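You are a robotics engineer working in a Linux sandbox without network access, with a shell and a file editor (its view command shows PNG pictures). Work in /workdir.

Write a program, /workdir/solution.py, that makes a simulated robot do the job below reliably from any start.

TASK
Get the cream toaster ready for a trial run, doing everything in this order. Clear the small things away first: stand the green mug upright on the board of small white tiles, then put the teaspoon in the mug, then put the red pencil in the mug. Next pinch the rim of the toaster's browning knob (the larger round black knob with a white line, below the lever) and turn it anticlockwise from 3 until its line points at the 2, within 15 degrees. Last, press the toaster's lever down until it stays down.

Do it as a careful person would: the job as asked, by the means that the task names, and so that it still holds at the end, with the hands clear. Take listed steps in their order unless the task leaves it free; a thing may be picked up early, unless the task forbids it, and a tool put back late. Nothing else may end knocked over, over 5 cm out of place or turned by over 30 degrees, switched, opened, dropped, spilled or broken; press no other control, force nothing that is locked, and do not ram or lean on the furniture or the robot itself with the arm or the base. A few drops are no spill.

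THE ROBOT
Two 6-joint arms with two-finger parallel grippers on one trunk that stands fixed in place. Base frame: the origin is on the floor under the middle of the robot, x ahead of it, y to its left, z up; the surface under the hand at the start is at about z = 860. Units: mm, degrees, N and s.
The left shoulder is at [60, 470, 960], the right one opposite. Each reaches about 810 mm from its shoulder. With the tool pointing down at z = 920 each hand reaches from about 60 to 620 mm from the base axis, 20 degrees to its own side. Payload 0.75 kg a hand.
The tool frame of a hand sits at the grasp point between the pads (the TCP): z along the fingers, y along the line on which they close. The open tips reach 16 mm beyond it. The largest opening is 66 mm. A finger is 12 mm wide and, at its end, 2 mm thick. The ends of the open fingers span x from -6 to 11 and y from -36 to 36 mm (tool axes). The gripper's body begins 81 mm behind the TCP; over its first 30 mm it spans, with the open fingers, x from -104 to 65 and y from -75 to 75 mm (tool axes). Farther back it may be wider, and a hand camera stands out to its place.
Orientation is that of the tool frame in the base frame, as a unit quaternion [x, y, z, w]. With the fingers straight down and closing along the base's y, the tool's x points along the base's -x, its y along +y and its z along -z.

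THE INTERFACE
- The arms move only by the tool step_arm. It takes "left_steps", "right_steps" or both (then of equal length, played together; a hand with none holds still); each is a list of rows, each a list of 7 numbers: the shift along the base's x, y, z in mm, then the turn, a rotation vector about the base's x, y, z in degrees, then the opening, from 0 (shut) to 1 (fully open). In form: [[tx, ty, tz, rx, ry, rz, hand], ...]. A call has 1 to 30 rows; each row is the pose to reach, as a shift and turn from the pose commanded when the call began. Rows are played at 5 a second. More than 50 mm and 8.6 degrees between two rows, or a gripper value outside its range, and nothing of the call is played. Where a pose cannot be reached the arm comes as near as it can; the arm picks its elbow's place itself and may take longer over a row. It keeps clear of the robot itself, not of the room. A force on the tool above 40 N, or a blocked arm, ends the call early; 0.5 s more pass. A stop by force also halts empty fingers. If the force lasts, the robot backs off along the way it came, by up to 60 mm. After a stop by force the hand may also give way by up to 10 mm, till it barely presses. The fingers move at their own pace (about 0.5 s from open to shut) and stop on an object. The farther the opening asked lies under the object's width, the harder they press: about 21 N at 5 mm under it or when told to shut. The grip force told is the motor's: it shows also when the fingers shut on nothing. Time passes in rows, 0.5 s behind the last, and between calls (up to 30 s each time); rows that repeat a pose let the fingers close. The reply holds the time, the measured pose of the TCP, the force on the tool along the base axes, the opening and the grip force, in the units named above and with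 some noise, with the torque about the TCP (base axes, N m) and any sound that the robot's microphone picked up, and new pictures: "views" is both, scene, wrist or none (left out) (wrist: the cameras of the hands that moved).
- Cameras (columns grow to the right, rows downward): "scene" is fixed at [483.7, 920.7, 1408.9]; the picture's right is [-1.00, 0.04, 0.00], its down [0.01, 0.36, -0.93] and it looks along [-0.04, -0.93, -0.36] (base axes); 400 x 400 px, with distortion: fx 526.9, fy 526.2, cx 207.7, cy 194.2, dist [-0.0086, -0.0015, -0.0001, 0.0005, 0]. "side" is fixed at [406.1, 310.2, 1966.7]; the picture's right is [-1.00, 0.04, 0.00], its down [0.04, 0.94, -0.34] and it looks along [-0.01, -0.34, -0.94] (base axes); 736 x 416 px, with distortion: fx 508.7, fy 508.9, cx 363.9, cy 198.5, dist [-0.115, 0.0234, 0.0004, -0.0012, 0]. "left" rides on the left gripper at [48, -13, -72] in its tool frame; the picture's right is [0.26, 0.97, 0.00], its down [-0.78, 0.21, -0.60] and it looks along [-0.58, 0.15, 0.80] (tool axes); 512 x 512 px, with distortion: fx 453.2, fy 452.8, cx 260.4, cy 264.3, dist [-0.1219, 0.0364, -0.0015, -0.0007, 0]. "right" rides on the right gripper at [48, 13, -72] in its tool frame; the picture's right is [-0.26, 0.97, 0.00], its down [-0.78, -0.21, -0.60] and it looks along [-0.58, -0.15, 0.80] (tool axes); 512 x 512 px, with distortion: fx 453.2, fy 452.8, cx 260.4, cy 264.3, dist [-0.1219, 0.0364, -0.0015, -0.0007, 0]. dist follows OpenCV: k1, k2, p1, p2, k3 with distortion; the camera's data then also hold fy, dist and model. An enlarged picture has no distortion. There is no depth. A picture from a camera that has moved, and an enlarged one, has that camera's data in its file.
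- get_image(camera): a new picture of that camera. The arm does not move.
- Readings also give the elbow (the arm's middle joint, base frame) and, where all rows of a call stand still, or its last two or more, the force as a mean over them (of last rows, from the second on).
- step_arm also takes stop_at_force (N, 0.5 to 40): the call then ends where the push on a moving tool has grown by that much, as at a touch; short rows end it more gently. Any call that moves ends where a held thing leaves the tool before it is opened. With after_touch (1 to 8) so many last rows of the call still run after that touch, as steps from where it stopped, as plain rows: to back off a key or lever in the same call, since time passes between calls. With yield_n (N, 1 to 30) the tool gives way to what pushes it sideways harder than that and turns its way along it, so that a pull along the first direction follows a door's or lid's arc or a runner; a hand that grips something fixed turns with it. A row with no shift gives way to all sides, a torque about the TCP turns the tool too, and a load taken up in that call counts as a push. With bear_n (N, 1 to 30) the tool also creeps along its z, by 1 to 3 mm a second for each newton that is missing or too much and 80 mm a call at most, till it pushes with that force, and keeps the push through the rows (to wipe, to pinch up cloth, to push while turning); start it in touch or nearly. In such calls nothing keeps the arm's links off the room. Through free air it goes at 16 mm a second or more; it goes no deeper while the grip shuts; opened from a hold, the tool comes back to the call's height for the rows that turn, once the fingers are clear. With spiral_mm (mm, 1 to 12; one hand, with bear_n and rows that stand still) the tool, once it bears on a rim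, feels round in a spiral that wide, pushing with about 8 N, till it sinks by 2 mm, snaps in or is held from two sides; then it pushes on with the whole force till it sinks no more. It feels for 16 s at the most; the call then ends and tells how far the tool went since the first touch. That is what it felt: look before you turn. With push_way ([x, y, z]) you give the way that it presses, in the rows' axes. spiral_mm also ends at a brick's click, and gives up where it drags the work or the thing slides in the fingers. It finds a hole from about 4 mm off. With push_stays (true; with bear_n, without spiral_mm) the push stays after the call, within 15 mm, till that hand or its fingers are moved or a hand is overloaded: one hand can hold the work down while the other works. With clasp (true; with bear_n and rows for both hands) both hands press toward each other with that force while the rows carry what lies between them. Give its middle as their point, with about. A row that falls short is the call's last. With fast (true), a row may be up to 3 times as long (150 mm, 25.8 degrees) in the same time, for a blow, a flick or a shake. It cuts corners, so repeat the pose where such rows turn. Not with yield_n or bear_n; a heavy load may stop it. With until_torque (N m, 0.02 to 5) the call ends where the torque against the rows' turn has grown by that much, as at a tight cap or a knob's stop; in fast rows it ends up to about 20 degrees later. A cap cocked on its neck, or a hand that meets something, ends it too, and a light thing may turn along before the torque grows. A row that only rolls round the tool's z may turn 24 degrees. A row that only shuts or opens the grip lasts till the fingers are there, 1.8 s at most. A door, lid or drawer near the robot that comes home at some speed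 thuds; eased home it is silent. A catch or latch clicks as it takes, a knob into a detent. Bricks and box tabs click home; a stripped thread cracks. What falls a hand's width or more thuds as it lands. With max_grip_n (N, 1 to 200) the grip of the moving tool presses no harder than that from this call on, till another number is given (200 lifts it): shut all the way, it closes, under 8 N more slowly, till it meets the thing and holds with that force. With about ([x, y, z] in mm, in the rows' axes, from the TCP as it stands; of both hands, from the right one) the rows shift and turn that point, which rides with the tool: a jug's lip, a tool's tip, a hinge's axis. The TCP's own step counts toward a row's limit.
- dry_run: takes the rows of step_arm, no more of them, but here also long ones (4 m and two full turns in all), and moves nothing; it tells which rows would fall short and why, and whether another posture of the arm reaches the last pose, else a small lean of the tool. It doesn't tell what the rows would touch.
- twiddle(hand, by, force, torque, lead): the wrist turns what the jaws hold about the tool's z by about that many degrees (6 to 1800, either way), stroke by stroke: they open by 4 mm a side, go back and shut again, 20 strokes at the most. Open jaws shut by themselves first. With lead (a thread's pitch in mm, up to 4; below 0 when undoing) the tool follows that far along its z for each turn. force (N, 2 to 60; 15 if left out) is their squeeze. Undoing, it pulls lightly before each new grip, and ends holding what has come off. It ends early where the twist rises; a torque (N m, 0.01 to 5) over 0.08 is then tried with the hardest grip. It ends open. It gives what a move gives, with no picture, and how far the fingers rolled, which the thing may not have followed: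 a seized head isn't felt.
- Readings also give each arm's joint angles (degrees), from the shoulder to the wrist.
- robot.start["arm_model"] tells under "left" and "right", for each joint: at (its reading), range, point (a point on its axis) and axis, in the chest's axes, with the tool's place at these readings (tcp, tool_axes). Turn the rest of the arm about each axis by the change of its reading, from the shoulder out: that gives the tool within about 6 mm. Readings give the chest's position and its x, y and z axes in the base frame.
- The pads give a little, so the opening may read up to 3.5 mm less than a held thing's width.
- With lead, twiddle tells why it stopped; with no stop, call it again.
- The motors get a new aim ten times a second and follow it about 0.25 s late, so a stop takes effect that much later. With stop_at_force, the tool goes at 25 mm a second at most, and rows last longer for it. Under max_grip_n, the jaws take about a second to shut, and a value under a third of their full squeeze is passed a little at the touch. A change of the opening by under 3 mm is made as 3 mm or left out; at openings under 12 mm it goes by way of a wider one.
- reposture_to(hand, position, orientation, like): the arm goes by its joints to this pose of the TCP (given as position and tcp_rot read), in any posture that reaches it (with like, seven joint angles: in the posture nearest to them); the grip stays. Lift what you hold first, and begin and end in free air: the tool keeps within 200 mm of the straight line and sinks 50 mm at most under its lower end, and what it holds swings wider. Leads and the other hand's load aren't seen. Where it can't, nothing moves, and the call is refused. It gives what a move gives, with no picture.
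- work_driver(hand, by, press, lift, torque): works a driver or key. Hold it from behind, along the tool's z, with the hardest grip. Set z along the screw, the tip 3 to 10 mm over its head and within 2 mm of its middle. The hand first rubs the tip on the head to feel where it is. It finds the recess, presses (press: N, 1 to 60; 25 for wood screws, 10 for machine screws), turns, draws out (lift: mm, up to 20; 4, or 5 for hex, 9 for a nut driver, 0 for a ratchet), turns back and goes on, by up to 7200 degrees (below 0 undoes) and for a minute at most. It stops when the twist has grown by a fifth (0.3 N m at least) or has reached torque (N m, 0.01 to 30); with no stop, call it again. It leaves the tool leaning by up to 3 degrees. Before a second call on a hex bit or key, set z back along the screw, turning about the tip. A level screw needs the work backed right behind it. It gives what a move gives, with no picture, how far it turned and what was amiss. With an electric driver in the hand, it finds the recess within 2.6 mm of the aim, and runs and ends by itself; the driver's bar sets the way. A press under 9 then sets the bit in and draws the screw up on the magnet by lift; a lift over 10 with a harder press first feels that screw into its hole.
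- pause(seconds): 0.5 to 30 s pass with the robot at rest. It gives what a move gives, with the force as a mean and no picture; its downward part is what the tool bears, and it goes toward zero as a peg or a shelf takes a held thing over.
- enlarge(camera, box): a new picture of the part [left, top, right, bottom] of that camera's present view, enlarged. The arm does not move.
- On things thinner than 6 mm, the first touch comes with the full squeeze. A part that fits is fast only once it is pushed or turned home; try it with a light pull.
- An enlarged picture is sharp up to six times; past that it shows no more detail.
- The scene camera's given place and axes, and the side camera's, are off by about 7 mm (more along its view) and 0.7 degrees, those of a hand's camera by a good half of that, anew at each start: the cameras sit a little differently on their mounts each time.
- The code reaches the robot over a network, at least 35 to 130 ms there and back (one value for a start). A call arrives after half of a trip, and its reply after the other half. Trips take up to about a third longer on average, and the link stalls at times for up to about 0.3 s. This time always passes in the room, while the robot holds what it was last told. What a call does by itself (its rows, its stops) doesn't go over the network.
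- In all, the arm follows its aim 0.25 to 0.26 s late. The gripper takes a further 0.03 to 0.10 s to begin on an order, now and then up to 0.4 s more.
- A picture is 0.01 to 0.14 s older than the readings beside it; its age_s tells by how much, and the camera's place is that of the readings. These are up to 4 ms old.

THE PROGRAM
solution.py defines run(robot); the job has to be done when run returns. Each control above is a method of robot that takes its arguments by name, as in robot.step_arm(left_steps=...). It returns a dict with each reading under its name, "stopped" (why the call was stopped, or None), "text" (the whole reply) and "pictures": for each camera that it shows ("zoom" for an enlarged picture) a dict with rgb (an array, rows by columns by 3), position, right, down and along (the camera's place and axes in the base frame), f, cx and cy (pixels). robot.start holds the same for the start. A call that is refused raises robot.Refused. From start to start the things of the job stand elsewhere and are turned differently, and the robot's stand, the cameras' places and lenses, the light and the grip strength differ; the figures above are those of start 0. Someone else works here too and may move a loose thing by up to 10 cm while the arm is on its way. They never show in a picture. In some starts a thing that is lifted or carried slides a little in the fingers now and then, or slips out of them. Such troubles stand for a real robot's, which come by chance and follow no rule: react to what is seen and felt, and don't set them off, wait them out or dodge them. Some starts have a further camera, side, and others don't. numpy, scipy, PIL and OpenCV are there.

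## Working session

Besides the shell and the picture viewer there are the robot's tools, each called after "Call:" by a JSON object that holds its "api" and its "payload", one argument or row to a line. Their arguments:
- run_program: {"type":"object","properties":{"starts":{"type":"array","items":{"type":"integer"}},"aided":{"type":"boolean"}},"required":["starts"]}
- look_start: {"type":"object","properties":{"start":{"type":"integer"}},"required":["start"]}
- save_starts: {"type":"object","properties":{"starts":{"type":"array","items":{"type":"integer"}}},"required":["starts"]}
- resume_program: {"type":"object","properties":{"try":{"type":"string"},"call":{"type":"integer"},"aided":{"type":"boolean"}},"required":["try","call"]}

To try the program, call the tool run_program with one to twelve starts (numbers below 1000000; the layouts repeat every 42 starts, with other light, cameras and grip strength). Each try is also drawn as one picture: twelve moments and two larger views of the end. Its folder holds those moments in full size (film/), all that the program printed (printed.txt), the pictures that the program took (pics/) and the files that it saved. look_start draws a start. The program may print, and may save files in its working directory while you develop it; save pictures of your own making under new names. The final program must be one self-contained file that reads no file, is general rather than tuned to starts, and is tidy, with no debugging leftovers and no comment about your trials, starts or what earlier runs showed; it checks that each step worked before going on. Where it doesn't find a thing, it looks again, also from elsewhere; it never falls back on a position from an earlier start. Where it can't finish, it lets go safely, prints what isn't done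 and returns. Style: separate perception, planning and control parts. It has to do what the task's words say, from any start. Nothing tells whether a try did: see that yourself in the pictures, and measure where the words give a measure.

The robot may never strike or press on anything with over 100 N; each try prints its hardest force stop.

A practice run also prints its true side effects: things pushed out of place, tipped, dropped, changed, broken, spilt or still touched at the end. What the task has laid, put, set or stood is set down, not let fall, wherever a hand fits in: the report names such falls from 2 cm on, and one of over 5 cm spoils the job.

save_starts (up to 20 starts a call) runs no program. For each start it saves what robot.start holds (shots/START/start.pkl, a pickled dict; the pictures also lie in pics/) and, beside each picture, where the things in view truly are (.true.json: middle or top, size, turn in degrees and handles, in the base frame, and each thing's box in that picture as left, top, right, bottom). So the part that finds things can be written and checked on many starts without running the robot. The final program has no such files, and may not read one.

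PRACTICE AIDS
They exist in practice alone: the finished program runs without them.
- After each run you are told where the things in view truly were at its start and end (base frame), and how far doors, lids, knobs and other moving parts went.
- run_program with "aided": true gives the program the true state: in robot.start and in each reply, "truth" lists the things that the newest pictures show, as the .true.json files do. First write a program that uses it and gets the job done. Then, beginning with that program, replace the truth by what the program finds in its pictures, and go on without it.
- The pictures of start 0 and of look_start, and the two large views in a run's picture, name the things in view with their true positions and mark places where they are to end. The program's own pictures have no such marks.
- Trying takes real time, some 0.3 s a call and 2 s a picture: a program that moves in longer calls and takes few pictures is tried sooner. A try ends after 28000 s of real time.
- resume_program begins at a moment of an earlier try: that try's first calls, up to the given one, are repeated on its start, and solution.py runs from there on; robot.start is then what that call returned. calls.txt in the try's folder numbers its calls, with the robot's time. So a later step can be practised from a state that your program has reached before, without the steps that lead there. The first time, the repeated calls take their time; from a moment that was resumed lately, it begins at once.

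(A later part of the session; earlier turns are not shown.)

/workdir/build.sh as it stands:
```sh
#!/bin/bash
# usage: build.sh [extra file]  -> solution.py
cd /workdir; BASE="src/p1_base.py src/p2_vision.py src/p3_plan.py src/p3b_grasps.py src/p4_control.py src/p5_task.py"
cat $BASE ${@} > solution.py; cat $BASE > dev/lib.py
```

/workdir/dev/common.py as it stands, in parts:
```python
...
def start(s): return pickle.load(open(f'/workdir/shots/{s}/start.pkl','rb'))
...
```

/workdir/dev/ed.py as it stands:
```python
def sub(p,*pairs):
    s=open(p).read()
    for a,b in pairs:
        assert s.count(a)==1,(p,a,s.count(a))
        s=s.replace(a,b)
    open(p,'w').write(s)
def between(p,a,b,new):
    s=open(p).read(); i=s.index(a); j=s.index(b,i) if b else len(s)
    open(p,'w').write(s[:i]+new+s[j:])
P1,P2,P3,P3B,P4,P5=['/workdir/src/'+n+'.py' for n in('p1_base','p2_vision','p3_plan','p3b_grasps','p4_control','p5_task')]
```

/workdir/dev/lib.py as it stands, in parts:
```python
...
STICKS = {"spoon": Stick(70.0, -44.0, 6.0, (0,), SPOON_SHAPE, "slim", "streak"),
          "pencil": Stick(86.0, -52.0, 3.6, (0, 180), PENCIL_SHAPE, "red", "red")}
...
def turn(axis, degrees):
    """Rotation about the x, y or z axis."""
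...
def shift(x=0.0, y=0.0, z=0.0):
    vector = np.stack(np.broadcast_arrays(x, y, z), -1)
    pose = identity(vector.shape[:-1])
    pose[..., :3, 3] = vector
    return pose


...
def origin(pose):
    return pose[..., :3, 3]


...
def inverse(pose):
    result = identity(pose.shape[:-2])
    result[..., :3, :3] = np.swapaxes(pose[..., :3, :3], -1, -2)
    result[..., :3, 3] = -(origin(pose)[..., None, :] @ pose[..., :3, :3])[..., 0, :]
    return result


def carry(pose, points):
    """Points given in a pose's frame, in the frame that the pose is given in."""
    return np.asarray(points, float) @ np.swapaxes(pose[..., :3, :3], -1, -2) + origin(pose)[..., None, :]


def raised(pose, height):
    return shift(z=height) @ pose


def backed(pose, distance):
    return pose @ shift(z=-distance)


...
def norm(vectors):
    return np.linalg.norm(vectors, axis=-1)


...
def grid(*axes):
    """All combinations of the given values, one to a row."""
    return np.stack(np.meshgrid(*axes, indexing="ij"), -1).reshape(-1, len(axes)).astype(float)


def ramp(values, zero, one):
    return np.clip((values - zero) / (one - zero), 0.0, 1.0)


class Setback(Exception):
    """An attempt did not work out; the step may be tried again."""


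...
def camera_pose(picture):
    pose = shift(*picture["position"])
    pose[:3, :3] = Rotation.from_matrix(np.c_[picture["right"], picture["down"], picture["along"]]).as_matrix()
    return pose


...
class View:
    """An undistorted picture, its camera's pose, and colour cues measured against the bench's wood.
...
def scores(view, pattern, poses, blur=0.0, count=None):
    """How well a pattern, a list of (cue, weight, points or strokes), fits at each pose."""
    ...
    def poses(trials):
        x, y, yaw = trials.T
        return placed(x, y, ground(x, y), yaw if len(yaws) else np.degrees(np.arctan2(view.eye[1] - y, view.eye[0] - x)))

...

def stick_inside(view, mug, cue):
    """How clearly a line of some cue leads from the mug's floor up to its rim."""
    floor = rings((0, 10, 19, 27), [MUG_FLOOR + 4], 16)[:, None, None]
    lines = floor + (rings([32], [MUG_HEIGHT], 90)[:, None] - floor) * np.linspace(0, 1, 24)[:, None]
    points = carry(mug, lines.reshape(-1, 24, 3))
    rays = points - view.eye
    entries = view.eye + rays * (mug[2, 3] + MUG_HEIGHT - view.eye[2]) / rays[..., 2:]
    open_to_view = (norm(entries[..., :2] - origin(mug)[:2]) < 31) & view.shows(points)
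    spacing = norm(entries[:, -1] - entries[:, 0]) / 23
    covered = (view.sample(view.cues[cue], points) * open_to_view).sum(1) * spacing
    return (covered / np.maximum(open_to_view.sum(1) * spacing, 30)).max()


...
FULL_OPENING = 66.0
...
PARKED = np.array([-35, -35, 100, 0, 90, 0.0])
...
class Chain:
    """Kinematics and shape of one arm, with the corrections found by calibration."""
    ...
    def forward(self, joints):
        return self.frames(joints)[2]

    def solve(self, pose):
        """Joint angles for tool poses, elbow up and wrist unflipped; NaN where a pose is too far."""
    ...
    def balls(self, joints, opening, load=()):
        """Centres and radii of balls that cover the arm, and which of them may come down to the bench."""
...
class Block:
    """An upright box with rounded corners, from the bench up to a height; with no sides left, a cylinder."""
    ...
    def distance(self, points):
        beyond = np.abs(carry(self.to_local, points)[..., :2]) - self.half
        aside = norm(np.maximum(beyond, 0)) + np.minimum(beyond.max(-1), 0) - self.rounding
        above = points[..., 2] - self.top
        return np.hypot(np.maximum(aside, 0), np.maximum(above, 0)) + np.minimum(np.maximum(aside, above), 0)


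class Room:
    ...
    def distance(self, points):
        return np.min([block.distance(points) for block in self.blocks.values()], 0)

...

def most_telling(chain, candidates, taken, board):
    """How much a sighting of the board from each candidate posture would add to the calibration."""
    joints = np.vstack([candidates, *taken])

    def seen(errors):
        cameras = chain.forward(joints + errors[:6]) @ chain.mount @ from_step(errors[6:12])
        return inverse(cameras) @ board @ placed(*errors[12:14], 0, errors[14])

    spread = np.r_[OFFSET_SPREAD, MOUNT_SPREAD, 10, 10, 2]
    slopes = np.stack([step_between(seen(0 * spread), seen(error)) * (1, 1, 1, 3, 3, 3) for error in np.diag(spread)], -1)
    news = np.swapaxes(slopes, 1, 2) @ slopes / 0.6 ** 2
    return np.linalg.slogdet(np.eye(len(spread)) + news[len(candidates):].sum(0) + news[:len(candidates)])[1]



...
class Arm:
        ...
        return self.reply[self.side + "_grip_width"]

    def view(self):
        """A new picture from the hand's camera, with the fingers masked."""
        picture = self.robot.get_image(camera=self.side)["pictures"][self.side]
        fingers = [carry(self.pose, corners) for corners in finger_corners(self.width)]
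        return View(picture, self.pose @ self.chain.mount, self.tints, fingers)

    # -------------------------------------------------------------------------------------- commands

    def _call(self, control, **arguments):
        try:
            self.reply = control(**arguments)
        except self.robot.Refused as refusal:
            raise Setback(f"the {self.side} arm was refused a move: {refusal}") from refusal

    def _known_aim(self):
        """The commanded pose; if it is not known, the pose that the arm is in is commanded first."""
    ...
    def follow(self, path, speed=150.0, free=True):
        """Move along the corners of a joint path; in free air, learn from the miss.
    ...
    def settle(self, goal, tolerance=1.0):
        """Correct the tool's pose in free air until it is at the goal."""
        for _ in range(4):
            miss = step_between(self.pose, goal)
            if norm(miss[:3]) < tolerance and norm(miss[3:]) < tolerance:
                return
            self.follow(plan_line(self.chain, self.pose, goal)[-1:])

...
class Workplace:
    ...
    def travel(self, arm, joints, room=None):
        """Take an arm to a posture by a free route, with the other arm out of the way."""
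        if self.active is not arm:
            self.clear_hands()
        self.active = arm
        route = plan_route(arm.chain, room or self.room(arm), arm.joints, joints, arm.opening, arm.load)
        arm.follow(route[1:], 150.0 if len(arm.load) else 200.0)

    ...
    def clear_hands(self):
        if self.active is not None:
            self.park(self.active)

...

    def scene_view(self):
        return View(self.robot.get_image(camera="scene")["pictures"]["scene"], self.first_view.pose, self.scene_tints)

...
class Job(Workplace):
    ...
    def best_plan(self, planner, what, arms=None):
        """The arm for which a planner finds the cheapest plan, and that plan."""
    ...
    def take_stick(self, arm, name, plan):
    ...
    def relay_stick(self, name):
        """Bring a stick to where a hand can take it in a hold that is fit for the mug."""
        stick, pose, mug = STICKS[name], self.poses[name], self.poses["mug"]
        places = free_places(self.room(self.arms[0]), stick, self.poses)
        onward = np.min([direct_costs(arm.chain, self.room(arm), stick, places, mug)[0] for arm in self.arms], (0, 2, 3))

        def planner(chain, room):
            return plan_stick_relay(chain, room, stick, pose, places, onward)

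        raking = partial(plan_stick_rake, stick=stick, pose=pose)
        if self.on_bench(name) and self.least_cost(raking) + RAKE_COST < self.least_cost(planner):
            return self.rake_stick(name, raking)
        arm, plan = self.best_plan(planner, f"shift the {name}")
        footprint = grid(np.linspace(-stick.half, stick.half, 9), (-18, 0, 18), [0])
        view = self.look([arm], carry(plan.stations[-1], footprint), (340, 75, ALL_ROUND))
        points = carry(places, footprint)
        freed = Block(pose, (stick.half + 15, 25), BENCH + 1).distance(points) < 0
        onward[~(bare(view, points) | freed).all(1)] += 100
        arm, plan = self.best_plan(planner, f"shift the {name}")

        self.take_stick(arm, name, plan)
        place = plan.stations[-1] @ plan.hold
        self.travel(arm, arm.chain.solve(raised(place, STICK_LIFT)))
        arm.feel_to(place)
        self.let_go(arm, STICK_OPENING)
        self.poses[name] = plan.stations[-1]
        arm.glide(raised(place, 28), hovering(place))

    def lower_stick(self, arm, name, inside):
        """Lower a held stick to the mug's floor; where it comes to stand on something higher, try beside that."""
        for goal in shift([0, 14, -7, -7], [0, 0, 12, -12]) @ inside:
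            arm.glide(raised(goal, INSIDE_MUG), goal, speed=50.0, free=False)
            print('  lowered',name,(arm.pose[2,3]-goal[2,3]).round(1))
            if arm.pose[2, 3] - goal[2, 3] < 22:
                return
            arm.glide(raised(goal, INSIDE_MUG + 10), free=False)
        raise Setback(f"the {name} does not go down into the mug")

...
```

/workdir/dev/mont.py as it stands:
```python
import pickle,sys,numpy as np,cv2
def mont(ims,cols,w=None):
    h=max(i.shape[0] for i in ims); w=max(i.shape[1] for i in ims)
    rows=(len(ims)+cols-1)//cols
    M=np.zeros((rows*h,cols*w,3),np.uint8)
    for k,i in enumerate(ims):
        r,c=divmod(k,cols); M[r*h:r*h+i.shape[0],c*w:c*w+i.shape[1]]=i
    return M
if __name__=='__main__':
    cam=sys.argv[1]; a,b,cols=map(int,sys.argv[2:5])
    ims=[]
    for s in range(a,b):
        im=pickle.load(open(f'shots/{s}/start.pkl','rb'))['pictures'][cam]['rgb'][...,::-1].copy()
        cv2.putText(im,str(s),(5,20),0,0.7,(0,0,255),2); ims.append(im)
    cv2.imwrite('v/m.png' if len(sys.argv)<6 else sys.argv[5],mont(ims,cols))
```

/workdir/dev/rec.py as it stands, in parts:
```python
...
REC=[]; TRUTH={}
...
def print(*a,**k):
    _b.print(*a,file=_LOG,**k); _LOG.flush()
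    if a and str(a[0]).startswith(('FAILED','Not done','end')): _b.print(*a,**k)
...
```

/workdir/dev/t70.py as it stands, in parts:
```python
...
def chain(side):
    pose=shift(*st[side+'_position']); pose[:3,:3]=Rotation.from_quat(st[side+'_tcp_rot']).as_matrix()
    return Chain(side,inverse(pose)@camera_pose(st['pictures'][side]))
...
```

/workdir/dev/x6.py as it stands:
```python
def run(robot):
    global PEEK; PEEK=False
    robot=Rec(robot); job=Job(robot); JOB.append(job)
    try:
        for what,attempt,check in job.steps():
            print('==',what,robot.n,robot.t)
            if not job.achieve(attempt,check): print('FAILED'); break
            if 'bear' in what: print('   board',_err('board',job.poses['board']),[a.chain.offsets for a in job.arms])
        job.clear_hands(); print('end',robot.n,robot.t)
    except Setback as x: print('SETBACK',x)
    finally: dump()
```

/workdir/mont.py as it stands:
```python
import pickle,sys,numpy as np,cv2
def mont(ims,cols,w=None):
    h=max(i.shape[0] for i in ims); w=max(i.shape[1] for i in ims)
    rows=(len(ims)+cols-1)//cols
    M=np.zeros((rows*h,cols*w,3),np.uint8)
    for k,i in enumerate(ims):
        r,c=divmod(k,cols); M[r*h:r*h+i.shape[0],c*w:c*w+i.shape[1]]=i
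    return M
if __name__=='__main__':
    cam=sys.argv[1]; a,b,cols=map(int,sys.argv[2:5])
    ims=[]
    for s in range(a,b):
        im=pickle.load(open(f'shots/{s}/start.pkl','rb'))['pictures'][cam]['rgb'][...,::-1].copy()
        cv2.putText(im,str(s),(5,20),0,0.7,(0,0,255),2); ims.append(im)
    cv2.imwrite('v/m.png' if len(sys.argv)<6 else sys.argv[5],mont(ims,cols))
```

Call:
{"api": "resume_program", "payload": {
  "try": "runs/041_start130",
  "call": 165,
  "aided": true
}}

```text
start 130: the program ran to its end; ended at 387 s after 18 calls; force stops 0; side effects: pencil is still touched; picture: runs/042_start130/film.png
truly, at the start (base frame, mm): mug middle [604.0, 103.0, 907.0], turned -111.0 degrees; tile sample board middle [420.0, 236.0, 871.0], turned -90.0 degrees; teaspoon middle [366.0, -41.0, 867.0], turned 27.0 degrees; pencil middle [361.0, -242.0, 864.0], turned -164.0 degrees; toaster browning dial middle [551.0, -94.0, 898.0], turned to 100.0 degrees (shut 0.0, open 250.0); toaster lever middle [661.0, -64.0, 986.0], slid to -0.0 (shut 0.0, open 76.0); toaster cancel button middle [555.0, -34.0, 898.0], slid to -0.0 (shut 0.0, open 2.0)
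truly, at the end (base frame, mm): mug middle [396.0, 237.0, 930.0], turned 175.0 degrees; tile sample board middle [420.0, 236.0, 871.0], turned -90.0 degrees; teaspoon middle [413.0, 223.0, 948.0], turned 125.0 degrees; pencil middle [444.0, 255.0, 1035.0], turned 19.0 degrees; toaster browning dial middle [551.0, -94.0, 898.0], turned to 100.0 degrees (shut 0.0, open 250.0); toaster lever middle [661.0, -64.0, 986.0], slid to -0.0 (shut 0.0, open 76.0); grout sponge middle [620.0, 236.0, 876.0]; marked panel middle [420.0, 526.0, 875.0], turned -90.0 degrees; toaster middle [692.0, -64.0, 955.0], turned -90.0 degrees; plastic spreader middle [780.0, 333.0, 868.0], turned -90.0 degrees
truly, parts that move: toaster browning dial turns from 0 (shut) to 250 (open) degrees: 100 at the start, 100 to 100 on the way, 100 at the end; toaster lever slides from 0 (shut) to 76 (open) mm: -0 at the start, -0 to -0 on the way, -0 at the end; toaster cancel button slides from 0 (shut) to 2 (open) mm: -0 at the start, -0 to -0 on the way, -0 at the end; vacuum lifter plunger slides from 0 (shut) to 20 (open) mm: -0 at the start, -0 to -0 on the way, -0 at the end; vacuum release button slides from 0 (shut) to 4 (open) mm: -0 at the start, -0 to -0 on the way, -0 at the end
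None None None [('mug', [400.0, 239.0, 930.0], 0, 173.0), ('teaspoon', [441.0, 237.0, 955.0], 70, 180.0), ('pencil', [438.0, 246.0, 1098.0], 101, 20.0)]
None None None [('mug', [400.0, 239.0, 930.0], 0, 173.0), ('teaspoon', [441.0, 237.0, 955.0], 70, 180.0), ('pencil', [437.0, 248.0, 1085.0], 101, 20.0)]
None None None [('mug', [400.0, 239.0, 930.0], 0, 173.0), ('teaspoon', [441.0, 237.0, 955.0], 70, 180.0), ('pencil', [436.0, 250.0, 1071.0], 101, 18.0)]
None None None [('mug', [400.0, 239.0, 930.0], 0, 173.0), ('teaspoon', [441.0, 237.0, 954.0], 70, 180.0), ('pencil', [436.0, 250.0, 1062.0], 101, 15.0)]
None None None [('mug', [412.0, 245.0, 940.0], 14, 172.0), ('teaspoon', [457.0, 245.0, 955.0], 57, -170.0), ('pencil', [443.0, 255.0, 1053.0], 107, 19.0)]
None None None [('mug', [396.0, 237.0, 930.0], 0, 175.0), ('teaspoon', [413.0, 223.0, 948.0], 59, 125.0), ('pencil', [444.0, 255.0, 1035.0], 107, 19.0)]
```

View /workdir/runs/042_start130/a.png

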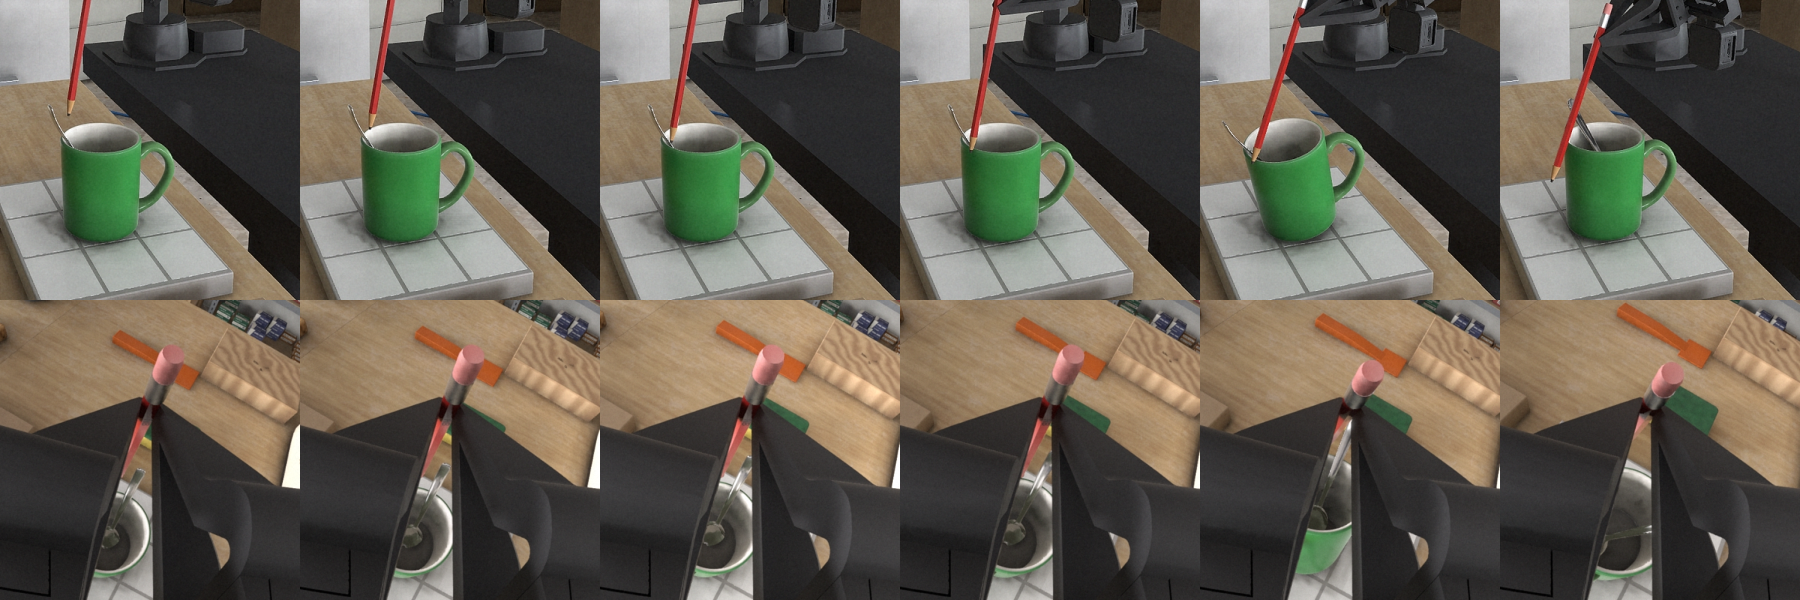

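```bash
cd /workdir && cat > solution.py <<'EOF'
def run(robot):
    import cv2, numpy as np
    from scipy.spatial.transform import Rotation as R
    s=robot.start
    b=robot.get_image(camera='left')
    print(s.get('left_position'),R.from_quat(s.get('left_tcp_rot')).as_matrix().round(2).tolist(),s['left_grip_width'],[t for t in b['truth'] if t['name'] in('pencil',)])
    cv2.imwrite('a.png',b['pictures']['left']['rgb'][...,::-1])
EOF
cd dev; python - <<'EOF'
from common import *
for s in sorted(int(p.split('/')[-1]) for p in glob.glob('/workdir/shots/*')):
    p=start(s)['pictures']['scene']; print(s,np.round(p['position']).astype(int).tolist(),round(p['f']),end='; ')
EOF
```

```text
0 [484, 921, 1409] 527; 1 [-82, 1129, 1487] 545; 2 [478, 1105, 1421] 444; 3 [510, 894, 1445] 464; 4 [396, 885, 1224] 455; 5 [855, 1818, 1650] 545; 6 [704, 1218, 1490] 545; 7 [576, 800, 1435] 393; 8 [508, 1131, 1563] 545; 9 [184, 902, 1357] 413; 10 [657, 1084, 1427] 400; 11 [396, 1094, 1482] 535; 12 [101, 800, 1428] 441; 13 [575, 788, 1434] 400; 14 [406, 878, 1458] 391; 15 [746, 1041, 1414] 386; 16 [562, 899, 1417] 458; 17 [652, 1063, 1414] 418; 18 [379, 1142, 1546] 545; 19 [786, 1364, 1570] 545; 20 [669, 1410, 1521] 545; 21 [527, 1098, 1413] 453; 22 [575, 829, 1423] 391; 23 [446, 1438, 1617] 545; 24 [-67, 1027, 1236] 545; 25 [339, 770, 1258] 424; 26 [-60, 1091, 1542] 545; 27 [472, 948, 1373] 513; 28 [616, 810, 1328] 404; 29 [203, 848, 1442] 417; 30 [642, 1274, 1395] 545; 31 [415, 974, 1277] 522; 32 [668, 900, 1342] 475; 33 [602, 903, 1338] 459; 34 [768, 994, 1508] 376; 35 [586, 1117, 1358] 443; 36 [614, 919, 1380] 397; 37 [501, 939, 1242] 363; 38 [699, 1203, 1560] 545; 39 [640, 910, 1352] 463; 
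```

Call:
{"api": "resume_program", "payload": {
  "try": "runs/041_start130",
  "call": 163,
  "aided": true
}}

```text
start 130: the program ran to its end; ended at 373 s after 1 calls; force stops 0; side effects: pencil is still touched; picture: runs/043_start130/film.png
truly, at the start (base frame, mm): mug middle [604.0, 103.0, 907.0], turned -111.0 degrees; tile sample board middle [420.0, 236.0, 871.0], turned -90.0 degrees; teaspoon middle [366.0, -41.0, 867.0], turned 27.0 degrees; pencil middle [361.0, -242.0, 864.0], turned -164.0 degrees; toaster browning dial middle [551.0, -94.0, 898.0], turned to 100.0 degrees (shut 0.0, open 250.0); toaster lever middle [661.0, -64.0, 986.0], slid to -0.0 (shut 0.0, open 76.0); toaster cancel button middle [555.0, -34.0, 898.0], slid to -0.0 (shut 0.0, open 2.0)
truly, at the end (base frame, mm): mug middle [400.0, 239.0, 930.0], turned 173.0 degrees; tile sample board middle [420.0, 236.0, 871.0], turned -90.0 degrees; teaspoon middle [441.0, 237.0, 955.0], turned 180.0 degrees; pencil middle [361.0, -94.0, 939.0], turned -90.0 degrees; toaster browning dial middle [551.0, -94.0, 898.0], turned to 100.0 degrees (shut 0.0, open 250.0); toaster lever middle [661.0, -64.0, 986.0], slid to -0.0 (shut 0.0, open 76.0); toaster middle [692.0, -64.0, 955.0], turned -90.0 degrees; grout sponge middle [620.0, 236.0, 876.0]
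truly, parts that move: toaster browning dial turns from 0 (shut) to 250 (open) degrees: 100 at the start, 100 to 100 on the way, 100 at the end; toaster lever slides from 0 (shut) to 76 (open) mm: -0 at the start, -0 to -0 on the way, -0 at the end; toaster cancel button slides from 0 (shut) to 2 (open) mm: -0 at the start, -0 to -0 on the way, -0 at the end; vacuum lifter plunger slides from 0 (shut) to 20 (open) mm: -0 at the start, -0 to -0 on the way, -0 at the end; vacuum release button slides from 0 (shut) to 4 (open) mm: -0 at the start, -0 to -0 on the way, -0 at the end
[359.1, -44.9, 952.3] [[-0.0, 1.0, 0.02], [0.93, 0.01, -0.35], [-0.35, 0.01, -0.93]] 6.1 [{'name': 'pencil', 'centre': [361.0, -94.0, 939.0], 'size': [172.0, 8.0, 8.0], 'yaw': -90.0, 'tilt': 1, 'foot_top_z': [934.0, 943.0]}]
```

Call:
{"api": "resume_program", "payload": {
  "try": "runs/041_start130",
  "call": 162,
  "aided": true
}}

```text
start 130: the program ran to its end; ended at 371 s after 1 calls; force stops 0; side effects: pencil is still touched; picture: runs/044_start130/film.png
truly, at the start (base frame, mm): mug middle [604.0, 103.0, 907.0], turned -111.0 degrees; tile sample board middle [420.0, 236.0, 871.0], turned -90.0 degrees; teaspoon middle [366.0, -41.0, 867.0], turned 27.0 degrees; pencil middle [361.0, -242.0, 864.0], turned -164.0 degrees; toaster browning dial middle [551.0, -94.0, 898.0], turned to 100.0 degrees (shut 0.0, open 250.0); toaster lever middle [661.0, -64.0, 986.0], slid to -0.0 (shut 0.0, open 76.0); toaster cancel button middle [555.0, -34.0, 898.0], slid to -0.0 (shut 0.0, open 2.0)
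truly, at the end (base frame, mm): mug middle [400.0, 239.0, 930.0], turned 173.0 degrees; tile sample board middle [420.0, 236.0, 871.0], turned -90.0 degrees; teaspoon middle [441.0, 237.0, 955.0], turned 180.0 degrees; pencil middle [360.0, -92.0, 864.0], turned -90.0 degrees; toaster browning dial middle [551.0, -94.0, 898.0], turned to 100.0 degrees (shut 0.0, open 250.0); toaster lever middle [661.0, -64.0, 986.0], slid to -0.0 (shut 0.0, open 76.0); toaster middle [692.0, -64.0, 955.0], turned -90.0 degrees; grout sponge middle [620.0, 236.0, 876.0]
truly, parts that move: toaster browning dial turns from 0 (shut) to 250 (open) degrees: 100 at the start, 100 to 100 on the way, 100 at the end; toaster lever slides from 0 (shut) to 76 (open) mm: -0 at the start, -0 to -0 on the way, -0 at the end; toaster cancel button slides from 0 (shut) to 2 (open) mm: -0 at the start, -0 to -0 on the way, -0 at the end; vacuum lifter plunger slides from 0 (shut) to 20 (open) mm: -0 at the start, -0 to -0 on the way, -0 at the end; vacuum release button slides from 0 (shut) to 4 (open) mm: -0 at the start, -0 to -0 on the way, -0 at the end
[358.5, -44.3, 879.7] [[-0.0, 1.0, 0.02], [0.93, 0.01, -0.36], [-0.36, 0.02, -0.93]] 6.1 [{'name': 'pencil', 'centre': [360.0, -92.0, 864.0], 'size': [172.0, 8.0, 8.0], 'yaw': -90.0, 'tilt': 1, 'foot_top_z': [860.0, 868.0]}]
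```

```bash
cd /workdir && ls runs/042_start130/pics | head -6; cat runs/042_start130/pics/*zoom*.json | head -c 900; echo; cat $(ls runs/042_start130/pics/*left*.json | grep -v true | head -1) | head -c 700; python -c "
from PIL import Image; import glob; print(Image.open(glob.glob('runs/042_start130/pics/*zoom*.png')[0]).size)"; python -c "
import pickle; print(pickle.load(open('shots/0/start.pkl','rb'))['pictures']['scene']['position'])"; grep -n "def scores" -A14 src/p2_vision.py | head -5
```

```text
200_scene.json
200_scene.png
202_zoom.json
202_zoom.png
203_left.json
203_left.png
{"position": [628.3, 853.1, 1249.6], "right": [-0.952, 0.306, 0.0], "down": [0.0817, 0.2542, -0.9637], "along": [-0.2949, -0.9175, -0.267], "f": 965.1, "cx": 128.3, "cy": 53.5, "age_s": 0.047}{"position": [628.3, 853.1, 1249.6], "right": [-0.952, 0.306, 0.0], "down": [0.0817, 0.2542, -0.9637], "along": [-0.2949, -0.9175, -0.267], "f": 965.1, "cx": 128.3, "cy": 53.5, "age_s": 0.044}{"position": [628.3, 853.1, 1249.6], "right": [-0.952, 0.306, 0.0], "down": [0.0817, 0.2542, -0.9637], "along": [-0.2949, -0.9175, -0.267], "f": 965.1, "cx": 128.3, "cy": 53.5, "age_s": 0.034}{"position": [628.3, 853.1, 1249.6], "right": [-0.952, 0.306, 0.0], "down": [0.0817, 0.2542, -0.9637], "along": [-0.2949, -0.9175, -0.267], "f": 965.1, "cx": 128.3, "cy": 53.5, "age_s": 0.033}{"position": [628.3, 853.1, 1249.6], "right": [-0.952, 0.306, 0.0], "down": [0.0817, 0.2542, -0.9637], "along": [-0.2949, -0.9175, -
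{"position": [364.5, 231.6, 1224.8], "right": [0.4152, -0.8795, 0.2327], "down": [-0.7512, -0.4756, -0.4577], "along": [0.5132, 0.0153, -0.8581], "f": 453.2, "cx": 260.4, "cy": 264.3, "fy": 452.8, "dist": [-0.1219, 0.0364, -0.0015, -0.0007, 0], "model": "radial", "age_s": 0.039}(400, 400)
[ 483.7  920.7 1408.9]
104:def scores(view, pattern, poses, blur=0.0, count=None):
105-    """How well a pattern, a list of (cue, weight, points or strokes), fits at each pose."""
106-    sigma = max(0.3, blur * view.pixels_per_mm(np.median(origin(poses), 0)))
107-    total = 0.0
108-    for cue, weight, points in pattern:
```

```bash
cd /workdir/dev && cat > e73.py <<'EOF'
from ed import *
sub(P1,('''class Setback(Exception):''','''def drooped(stick, degrees):
    """The pose that a pinched stick comes to, in its former frame, when its front end sinks by an angle."""
    pivot = shift(stick.pinch, 0, stick.axis)
    return pivot @ turn("y", degrees) @ inverse(pivot)


class Setback(Exception):'''))
sub(P2,('''def stick_inside(view, mug, cue):''','''def stick_droop(stick, views, poses):
    """By how much a held stick has turned in the fingers; None if it does not show.

    It is told from what differs between two views from one place, given the pose it is thought to have in each.
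    """
    before, after = views
    after.cues["change"] = ramp(np.abs(cv2.GaussianBlur(after.rgb - before.rgb, (0, 0), 1.5)).max(-1), 5, 25)
    along = np.arange(stick.pinch + 20, stick.shape[-1, 0], 3)
    spine = np.c_[along, 0 * along, np.interp(along, stick.shape[:, 0], stick.shape[:, 2])]
    pattern = [("change", 1.0, spine), ("change", -1.0, np.vstack([spine - (0, 0, 9), spine + (0, 0, 9)]))]
    droop, slide, aside = grid(np.arange(-30, 31), (-8, 0, 8), np.arange(-30, 31)).T
    trials = shift(slide, 0, aside) @ drooped(stick, droop)
    fits = np.minimum(*[scores(after, pattern, pose @ trials, 1.0) for pose in poses])
    print('   droop',droop[fits.argmax()],'slide',slide[fits.argmax()],'aside',aside[fits.argmax()],'fit %.2f'%fits.max(),'at0 %.2f'%fits[np.abs(droop)<4].max())
    return np.average(droop, weights=fits > 0.95 * fits.max()) if fits.max() > 0.3 else None


def stick_inside(view, mug, cue):'''))
sub(P3,('''def most_telling(''','''def plan_glance(chain, point):
    """The parked posture, with the wrist turned so that the camera shows a point above the fingers."""
    joints = PARKED + grid([0], [0], [0], (-10, 0, 10), np.arange(-12, 19, 6), np.arange(-160, 161, 5))
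    rays = carry(inverse(chain.forward(joints) @ chain.mount), [point])[:, 0]
    return joints[norm(rays / norm(rays)[:, None] - (0, -0.25, 0.97)).argmin()]


def most_telling('''))
sub(P4,('''    # -------------------------------------------------------------------------------------- commands
''','''    def close_up(self, point, reach):
        """An enlarged picture of what the hand's camera shows within some reach of a point."""
        lens, camera = self.robot.start["pictures"][self.side], self.pose @ self.chain.mount
        x, y, depth = carry(inverse(camera), [point])[0]
        corners = (np.array([[-reach], [reach]]) + (x, y)) * lens["f"] / depth + (lens["cx"], lens["cy"])
        box = np.clip(corners, 0, lens["rgb"].shape[1::-1]).astype(int).ravel().tolist()
        return View(self.robot.enlarge(camera=self.side, box=box)["pictures"]["zoom"], camera, [])

    # -------------------------------------------------------------------------------------- commands
'''))
sub(P5,('''    def scene_view(self):''','''    def watcher_for(self, arm, point):
        """The other arm, parked with its camera turned towards a point."""
        watcher = next(other for other in self.arms if other is not arm)
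        if self.active is watcher:
            self.clear_hands()
        watcher.follow(plan_glance(watcher.chain, point)[None], 400.0)
        return watcher

    def scene_view(self):'''),
('''    def lower_stick(self''','''    def hold_over_mug(self, arm, watcher, stick, hold):
        """Hold a stick upright over the mug, allowing for any turn that it has made in the fingers; returns the plan."""
        for _ in range(3):
            _, plan = self.best_plan(partial(plan_insertion, stick=stick, hold=hold, mug=self.poses["mug"]), "the mug", [arm])
            above = plan.stations[0] @ hold
            self.travel(arm, arm.chain.solve(raised(backed(above, 25), 10)))
            before, first = watcher.close_up(origin(plan.stations[0]), 130), arm.pose
            arm.settle(above, 2.5)
            after = watcher.close_up(origin(plan.stations[0]), 130)
            print('  watch',after.idx,(REC[after.idx].update(poses=np.array([first, arm.pose]) @ inverse(hold),stick=self.held.name)))
            droop = stick_droop(stick, (before, after), np.array([first, arm.pose]) @ inverse(hold))
            if droop is None or abs(droop) < 5:
                return plan
            hold = drooped(stick, -droop) @ hold
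        raise Setback("the thing in the hand does not stay in place")

    def lower_stick(self'''),
('''        self.take_stick(arm, name, plan)
        self.brought.add(name)
        above, entering, _, inside = plan.stations[1:] @ plan.hold
        self.travel(arm, arm.chain.solve(above))
        arm.settle(above, 2.5)
''','''        watcher = self.watcher_for(arm, origin(plan.stations[1]))
        self.take_stick(arm, name, plan)
        self.brought.add(name)
        plan = self.hold_over_mug(arm, watcher, STICKS[name], plan.hold)
        above, entering, _, inside = plan.stations @ plan.hold
'''))
EOF
python e73.py; cd ..; ./build.sh dev/rec.py dev/x6.py; cd dev; python - <<'EOF'
from common import *
st=start(0)
for side in('left','right'):
    pose=shift(*st[side+'_position']); pose[:3,:3]=Rotation.from_quat(st[side+'_tcp_rot']).as_matrix()
    c=Chain(side,inverse(pose)@camera_pose(st['pictures'][side]))
    for p in[(380,0,1080),(400,240,1080),(350,370,1080),(470,340,1080)]:
        q=plan_glance(c,np.array(p,float)); r=carry(inverse(c.forward(q)@c.mount),[p])[0]
        cen,rad,_=c.balls(q,66); idle=shift(60,-470*c.sign)@turn('z',c.sign*PARKED[0])
        print(side,p,q,(r/r[2]*100),r[2].round(),'out of block',(Block(idle@shift(80),(230,95),2000,80).distance(cen)+rad).max().round(),'low',(cen[:,2]-rad)[4:].min().round())
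print(drooped(STICKS['pencil'],15)@[86,0,3.6,1])
EOF
```

```text
left (380, 0, 1080) [ -35.  -35.  100.   10.  108. -120.] [ -3.1  63.6 100. ] 543.0 out of block 67.0 low 1148.0
left (400, 240, 1080) [ -35.  -35.  100.   10.  108. -110.] [  3.1  44.3 100. ] 403.0 out of block 67.0 low 1148.0
left (350, 370, 1080) [ -35.  -35.  100.   10.  108. -105.] [  2.9  26.2 100. ] 307.0 out of block 67.0 low 1149.0
left (470, 340, 1080) [ -35.  -35.  100.   10.   96. -100.] [ -1.3  33.  100. ] 388.0 out of block 67.0 low 1152.0
right (380, 0, 1080) [ -35.  -35.  100.   10.  108. -120.] [  3.   63.8 100. ] 541.0 out of block 67.0 low 1148.0
right (400, 240, 1080) [ -35.  -35.  100.   10.  108. -125.] [ -0.4  75.  100. ] 699.0 out of block 67.0 low 1148.0
right (350, 370, 1080) [ -35.  -35.  100.   10.  108. -130.] [ -1.   80.6 100. ] 770.0 out of block 67.0 low 1147.0
right (470, 340, 1080) [ -35.  -35.  100.   10.  108. -120.] [  3.6  77.  100. ] 781.0 out of block 67.0 low 1148.0
[ 81.3   0.  -32.1   1. ]
```

```bash
cd /workdir/dev && cat > e74.py <<'EOF'
from ed import *
sub(P3,('shows a point above the fingers','shows a point between the open fingers'),
('(-10, 0, 10), np.arange(-12, 19, 6), np.arange(-160, 161, 5))','np.arange(-40, 41, 4), [15], np.arange(-160, 161, 4))'),
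('(0, -0.25, 0.97)','(0, 0.15, 0.99)'))
sub(P5,('''        watcher.follow(plan_glance(watcher.chain, point)[None], 400.0)
''','''        watcher.opening = FULL_OPENING
        watcher.follow(plan_glance(watcher.chain, point)[None], 400.0)
'''))
EOF
python e74.py; cd ..; ./build.sh dev/rec.py dev/x6.py; cd dev; cat > t71.py <<'EOF'
from common import *
st=start(0)
for side in('left','right'):
    pose=shift(*st[side+'_position']); pose[:3,:3]=Rotation.from_quat(st[side+'_tcp_rot']).as_matrix()
    c=Chain(side,inverse(pose)@camera_pose(st['pictures'][side]))
    for p in[(380,0,1080),(400,240,1080),(350,370,1080),(470,340,1080)]:
        q=plan_glance(c,np.array(p,float)); r=carry(inverse(c.forward(q)@c.mount),[p])[0]
        cen,rad,_=c.balls(q,66); idle=shift(60,-470*c.sign)@turn('z',c.sign*PARKED[0])
        print(side,p,q,(r/r[2]*100),r[2].round(),'out of block',(Block(idle@shift(80),(230,95),2000,80).distance(cen)+rad)[11:].max().round(),'tcp',origin(c.forward(q)))
EOF
python t71.py
```

```text
left (380, 0, 1080) [ -35.  -35.  100.   36.  105. -124.] [ -1.   15.2 100. ] 584.0 out of block 50.0 tcp [ 262.5  473.3 1203.3]
left (400, 240, 1080) [ -35.  -35.  100.   24.  105. -108.] [ -0.9  16.9 100. ] 405.0 out of block 40.0 tcp [ 249.4  506.8 1185. ]
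left (350, 370, 1080) [ -35.  -35.  100.   16.  105. -108.] [  1.7  14.1 100. ] 302.0 out of block 34.0 tcp [ 238.1  529.7 1176.7]
left (470, 340, 1080) [-35. -35. 100.  20. 105. -84.] [  1.   17.2 100. ] 386.0 out of block 41.0 tcp [ 244.   518.2 1180.5]
right (380, 0, 1080) [ -35.  -35.  100.   36.  105. -124.] [  0.9  15.2 100. ] 582.0 out of block 50.0 tcp [ 262.5 -473.3 1203.3]
right (400, 240, 1080) [ -35.  -35.  100.   40.  105. -128.] [ -1.6  18.  100. ] 800.0 out of block 62.0 tcp [ 265.7 -462.6 1210.8]
right (350, 370, 1080) [ -35.  -35.  100.   40.  105. -132.] [ -0.5  24.3 100. ] 905.0 out of block 64.0 tcp [ 265.7 -462.6 1210.8]
right (470, 340, 1080) [ -35.  -35.  100.   40.  105. -120.] [  2.1  18.1 100. ] 909.0 out of block 60.0 tcp [ 265.7 -462.6 1210.8]
```

Call:
{"api": "run_program", "payload": {
  "starts": [130,141,142,143,144,145],
  "aided": true
}}

```text
start 130: the program ran to its end; ended at 523 s after 257 calls; force stops 0; side effects: none; picture: runs/045_start130/film.png
truly, at the start (base frame, mm): mug middle [604.0, 103.0, 907.0], turned -111.0 degrees; tile sample board middle [420.0, 236.0, 871.0], turned -90.0 degrees; teaspoon middle [366.0, -41.0, 867.0], turned 27.0 degrees; pencil middle [361.0, -242.0, 864.0], turned -164.0 degrees; toaster browning dial middle [551.0, -94.0, 898.0], turned to 100.0 degrees (shut 0.0, open 250.0); toaster lever middle [661.0, -64.0, 986.0], slid to -0.0 (shut 0.0, open 76.0); toaster cancel button middle [555.0, -34.0, 898.0], slid to -0.0 (shut 0.0, open 2.0)
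truly, at the end (base frame, mm): mug middle [432.0, 223.0, 930.0], turned -51.0 degrees; tile sample board middle [420.0, 236.0, 871.0], turned -90.0 degrees; teaspoon middle [440.0, 249.0, 955.0], turned -147.0 degrees; pencil middle [423.0, 218.0, 960.0], turned 116.0 degrees; toaster browning dial middle [552.0, -94.0, 898.0], turned to 49.8 degrees (shut 0.0, open 250.0); toaster lever middle [661.0, -64.0, 911.0], slid to 75.4 (shut 0.0, open 76.0); marked panel middle [420.0, 526.0, 875.0], turned -90.0 degrees; MDF panel middle [420.0, 816.0, 875.0], turned -90.0 degrees
truly, parts that move: toaster browning dial turns from 0 (shut) to 250 (open) degrees: 100 at the start, 49.7 to 100.2 on the way, 49.8 at the end; toaster lever slides from 0 (shut) to 76 (open) mm: -0 at the start, -0 to 75.8 on the way, 75.4 at the end; toaster cancel button slides from 0 (shut) to 2 (open) mm: -0 at the start, -0 to -0 on the way, -0 at the end; vacuum lifter plunger slides from 0 (shut) to 20 (open) mm: -0 at the start, -0 to -0 on the way, -0 at the end; vacuum release button slides from 0 (shut) to 4 (open) mm: -0 at the start, -0 to -0 on the way, -0 at the end
end 257 523.3

start 141: the program ran to its end; ended at 411 s after 190 calls; force stops 0; side effects: none; picture: runs/045_start141/film.png
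truly, at the start (base frame, mm): mug middle [636.0, 112.0, 907.0], turned 165.0 degrees; tile sample board middle [384.0, 250.0, 871.0], turned -90.0 degrees; teaspoon middle [343.0, -7.0, 867.0], turned -76.0 degrees; pencil middle [484.0, -121.0, 864.0], turned 103.0 degrees; toaster browning dial middle [516.0, -80.0, 898.0], turned to 100.0 degrees (shut 0.0, open 250.0); toaster lever middle [625.0, -50.0, 986.0], slid to -0.0 (shut 0.0, open 76.0); toaster cancel button middle [519.0, -20.0, 898.0], slid to -0.0 (shut 0.0, open 2.0)
truly, at the end (base frame, mm): mug middle [381.0, 268.0, 930.0], turned 94.0 degrees; tile sample board middle [384.0, 250.0, 871.0], turned -90.0 degrees; teaspoon middle [401.0, 256.0, 952.0], turned -159.0 degrees; pencil middle [395.0, 264.0, 960.0], turned -141.0 degrees; toaster browning dial middle [516.0, -81.0, 898.0], turned to 50.4 degrees (shut 0.0, open 250.0); toaster lever middle [625.0, -50.0, 911.0], slid to 75.4 (shut 0.0, open 76.0); marked panel middle [384.0, 540.0, 875.0], turned -90.0 degrees; MDF panel middle [384.0, 830.0, 875.0], turned -90.0 degrees
truly, parts that move: toaster browning dial turns from 0 (shut) to 250 (open) degrees: 100 at the start, 45 to 100 on the way, 50.4 at the end; toaster lever slides from 0 (shut) to 76 (open) mm: -0 at the start, -0 to 76 on the way, 75.4 at the end; toaster cancel button slides from 0 (shut) to 2 (open) mm: -0 at the start, -0 to -0 on the way, -0 at the end; vacuum lifter plunger slides from 0 (shut) to 20 (open) mm: -0 at the start, -0 to -0 on the way, -0 at the end
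end 190 411.4

start 142: the program ran to its end; ended at 473 s after 237 calls; force stops 0; side effects: none; picture: runs/045_start142/film.png
truly, at the start (base frame, mm): mug middle [619.0, 94.0, 907.0], turned 15.0 degrees; tile sample board middle [371.0, 248.0, 871.0], turned 6.0 degrees; teaspoon middle [414.0, 27.0, 867.0], turned 133.0 degrees; pencil middle [458.0, -196.0, 864.0], turned -82.0 degrees; toaster browning dial middle [552.0, -109.0, 898.0], turned to 100.0 degrees (shut 0.0, open 250.0); toaster lever middle [661.0, -79.0, 986.0], slid to -0.0 (shut 0.0, open 76.0); marked panel middle [420.0, 511.0, 875.0], turned -90.0 degrees; toaster cancel button middle [555.0, -49.0, 898.0], slid to -0.0 (shut 0.0, open 2.0)
truly, at the end (base frame, mm): mug middle [386.0, 235.0, 930.0], turned -43.0 degrees; tile sample board middle [371.0, 248.0, 871.0], turned 6.0 degrees; teaspoon middle [396.0, 251.0, 954.0], turned -160.0 degrees; pencil middle [387.0, 236.0, 960.0], turned 149.0 degrees; toaster browning dial middle [551.0, -110.0, 898.0], turned to 49.8 degrees (shut 0.0, open 250.0); toaster lever middle [661.0, -79.0, 911.0], slid to 75.4 (shut 0.0, open 76.0); marked panel middle [420.0, 511.0, 875.0], turned -90.0 degrees; MDF panel middle [420.0, 801.0, 875.0], turned -90.0 degrees
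truly, parts that move: toaster browning dial turns from 0 (shut) to 250 (open) degrees: 100 at the start, 49.7 to 100 on the way, 49.8 at the end; toaster lever slides from 0 (shut) to 76 (open) mm: -0 at the start, -0 to 76 on the way, 75.4 at the end; toaster cancel button slides from 0 (shut) to 2 (open) mm: -0 at the start, -0 to -0 on the way, -0 at the end; vacuum lifter plunger slides from 0 (shut) to 20 (open) mm: -0 at the start, -0 to -0 on the way, -0 at the end
end 237 473.1

start 143: the program ran to its end; ended at 413 s after 195 calls; force stops 0; side effects: none; picture: runs/045_start143/film.png
truly, at the start (base frame, mm): mug middle [610.0, 110.0, 907.0], turned 28.0 degrees; tile sample board middle [384.0, 250.0, 871.0], turned -90.0 degrees; teaspoon middle [328.0, 33.0, 867.0], turned 59.0 degrees; pencil middle [481.0, -182.0, 864.0], turned 15.0 degrees; toaster browning dial middle [516.0, -80.0, 898.0], turned to 100.0 degrees (shut 0.0, open 250.0); toaster lever middle [625.0, -50.0, 986.0], slid to -0.0 (shut 0.0, open 76.0); toaster cancel button middle [519.0, -20.0, 898.0], slid to -0.0 (shut 0.0, open 2.0)
truly, at the end (base frame, mm): mug middle [402.0, 243.0, 930.0], turned -20.0 degrees; tile sample board middle [384.0, 250.0, 871.0], turned -90.0 degrees; teaspoon middle [388.0, 229.0, 953.0], turned 102.0 degrees; pencil middle [402.0, 259.0, 962.0], turned 11.0 degrees; toaster browning dial middle [516.0, -80.0, 898.0], turned to 50.2 degrees (shut 0.0, open 250.0); toaster lever middle [625.0, -50.0, 911.0], slid to 75.4 (shut 0.0, open 76.0); marked panel middle [384.0, 540.0, 875.0], turned -90.0 degrees; MDF panel middle [384.0, 830.0, 875.0], turned -90.0 degrees
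truly, parts that move: toaster browning dial turns from 0 (shut) to 250 (open) degrees: 100 at the start, 47.7 to 100 on the way, 50.2 at the end; toaster lever slides from 0 (shut) to 76 (open) mm: -0 at the start, -0 to 75.7 on the way, 75.4 at the end; toaster cancel button slides from 0 (shut) to 2 (open) mm: -0 at the start, -0 to -0 on the way, -0 at the end; vacuum lifter plunger slides from 0 (shut) to 20 (open) mm: -0 at the start, -0 to -0 on the way, -0 at the end; vacuum release button slides from 0 (shut) to 4 (open) mm: -0 at the start, -0 to -0 on the way, -0 at the end
end 195 413.1

start 144: the program ran to its end; ended at 431 s after 219 calls; force stops 0; side effects: none; picture: runs/045_start144/film.png
truly, at the start (base frame, mm): mug middle [613.0, 148.0, 907.0], turned -1.0 degrees; tile sample board middle [380.0, 250.0, 871.0], turned -90.0 degrees; teaspoon middle [344.0, -4.0, 867.0], turned -91.0 degrees; pencil middle [455.0, -239.0, 864.0], turned 76.0 degrees; toaster browning dial middle [511.0, -80.0, 898.0], turned to 100.0 degrees (shut 0.0, open 250.0); toaster lever middle [621.0, -50.0, 986.0], slid to -0.0 (shut 0.0, open 76.0); toaster cancel button middle [515.0, -20.0, 898.0], slid to -0.0 (shut 0.0, open 2.0)
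truly, at the end (base frame, mm): mug middle [393.0, 234.0, 930.0], turned -52.0 degrees; tile sample board middle [380.0, 250.0, 871.0], turned -90.0 degrees; teaspoon middle [400.0, 253.0, 952.0], turned -154.0 degrees; pencil middle [394.0, 262.0, 960.0], turned -143.0 degrees; toaster browning dial middle [511.0, -81.0, 898.0], turned to 50.1 degrees (shut 0.0, open 250.0); toaster lever middle [621.0, -50.0, 911.0], slid to 75.4 (shut 0.0, open 76.0); marked panel middle [380.0, 540.0, 875.0], turned -90.0 degrees; MDF panel middle [380.0, 830.0, 875.0], turned -90.0 degrees
truly, parts that move: toaster browning dial turns from 0 (shut) to 250 (open) degrees: 100 at the start, 47.9 to 100.2 on the way, 50.1 at the end; toaster lever slides from 0 (shut) to 76 (open) mm: -0 at the start, -0 to 76 on the way, 75.4 at the end; toaster cancel button slides from 0 (shut) to 2 (open) mm: -0 at the start, -0 to -0 on the way, -0 at the end; vacuum lifter plunger slides from 0 (shut) to 20 (open) mm: -0 at the start, -0 to -0 on the way, -0 at the end; vacuum release button slides from 0 (shut) to 4 (open) mm: -0 at the start, -0 to -0 on the way, -0 at the end
end 219 430.7

start 145: the program ran to its end; ended at 365 s after 170 calls; force stops 0; side effects: none; picture: runs/045_start145/film.png
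truly, at the start (base frame, mm): mug middle [617.0, 168.0, 907.0], turned 27.0 degrees; tile sample board middle [387.0, 226.0, 871.0], turned -90.0 degrees; teaspoon middle [375.0, 48.0, 867.0], turned 19.0 degrees; pencil middle [363.0, -145.0, 864.0], turned 14.0 degrees; toaster browning dial middle [514.0, -30.0, 898.0], turned to 100.0 degrees (shut 0.0, open 250.0); toaster lever middle [623.0, 0.0, 986.0], slid to -0.0 (shut 0.0, open 76.0); grout sponge middle [582.0, 300.0, 876.0]
truly, at the end (base frame, mm): mug middle [398.0, 208.0, 930.0], turned -29.0 degrees; tile sample board middle [387.0, 226.0, 871.0], turned -90.0 degrees; teaspoon middle [382.0, 191.0, 955.0], turned 89.0 degrees; pencil middle [369.0, 203.0, 960.0], turned 49.0 degrees; toaster browning dial middle [514.0, -30.0, 898.0], turned to 49.7 degrees (shut 0.0, open 250.0); toaster lever middle [623.0, 0.0, 911.0], slid to 75.4 (shut 0.0, open 76.0); marked panel middle [382.0, 590.0, 875.0], turned -90.0 degrees; MDF panel middle [382.0, 880.0, 875.0], turned -90.0 degrees
truly, parts that move: toaster browning dial turns from 0 (shut) to 250 (open) degrees: 100 at the start, 49.5 to 100 on the way, 49.7 at the end; toaster lever slides from 0 (shut) to 76 (open) mm: -0 at the start, -0 to 75.9 on the way, 75.4 at the end; toaster cancel button slides from 0 (shut) to 2 (open) mm: -0 at the start, -0 to -0 on the way, -0 at the end; vacuum lifter plunger slides from 0 (shut) to 20 (open) mm: -0 at the start, -0 to -0 on the way, -0 at the end; vacuum release button slides from 0 (shut) to 4 (open) mm: -0 at the start, -0 to -0 on the way, -0 at the end
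end 170 364.6
```

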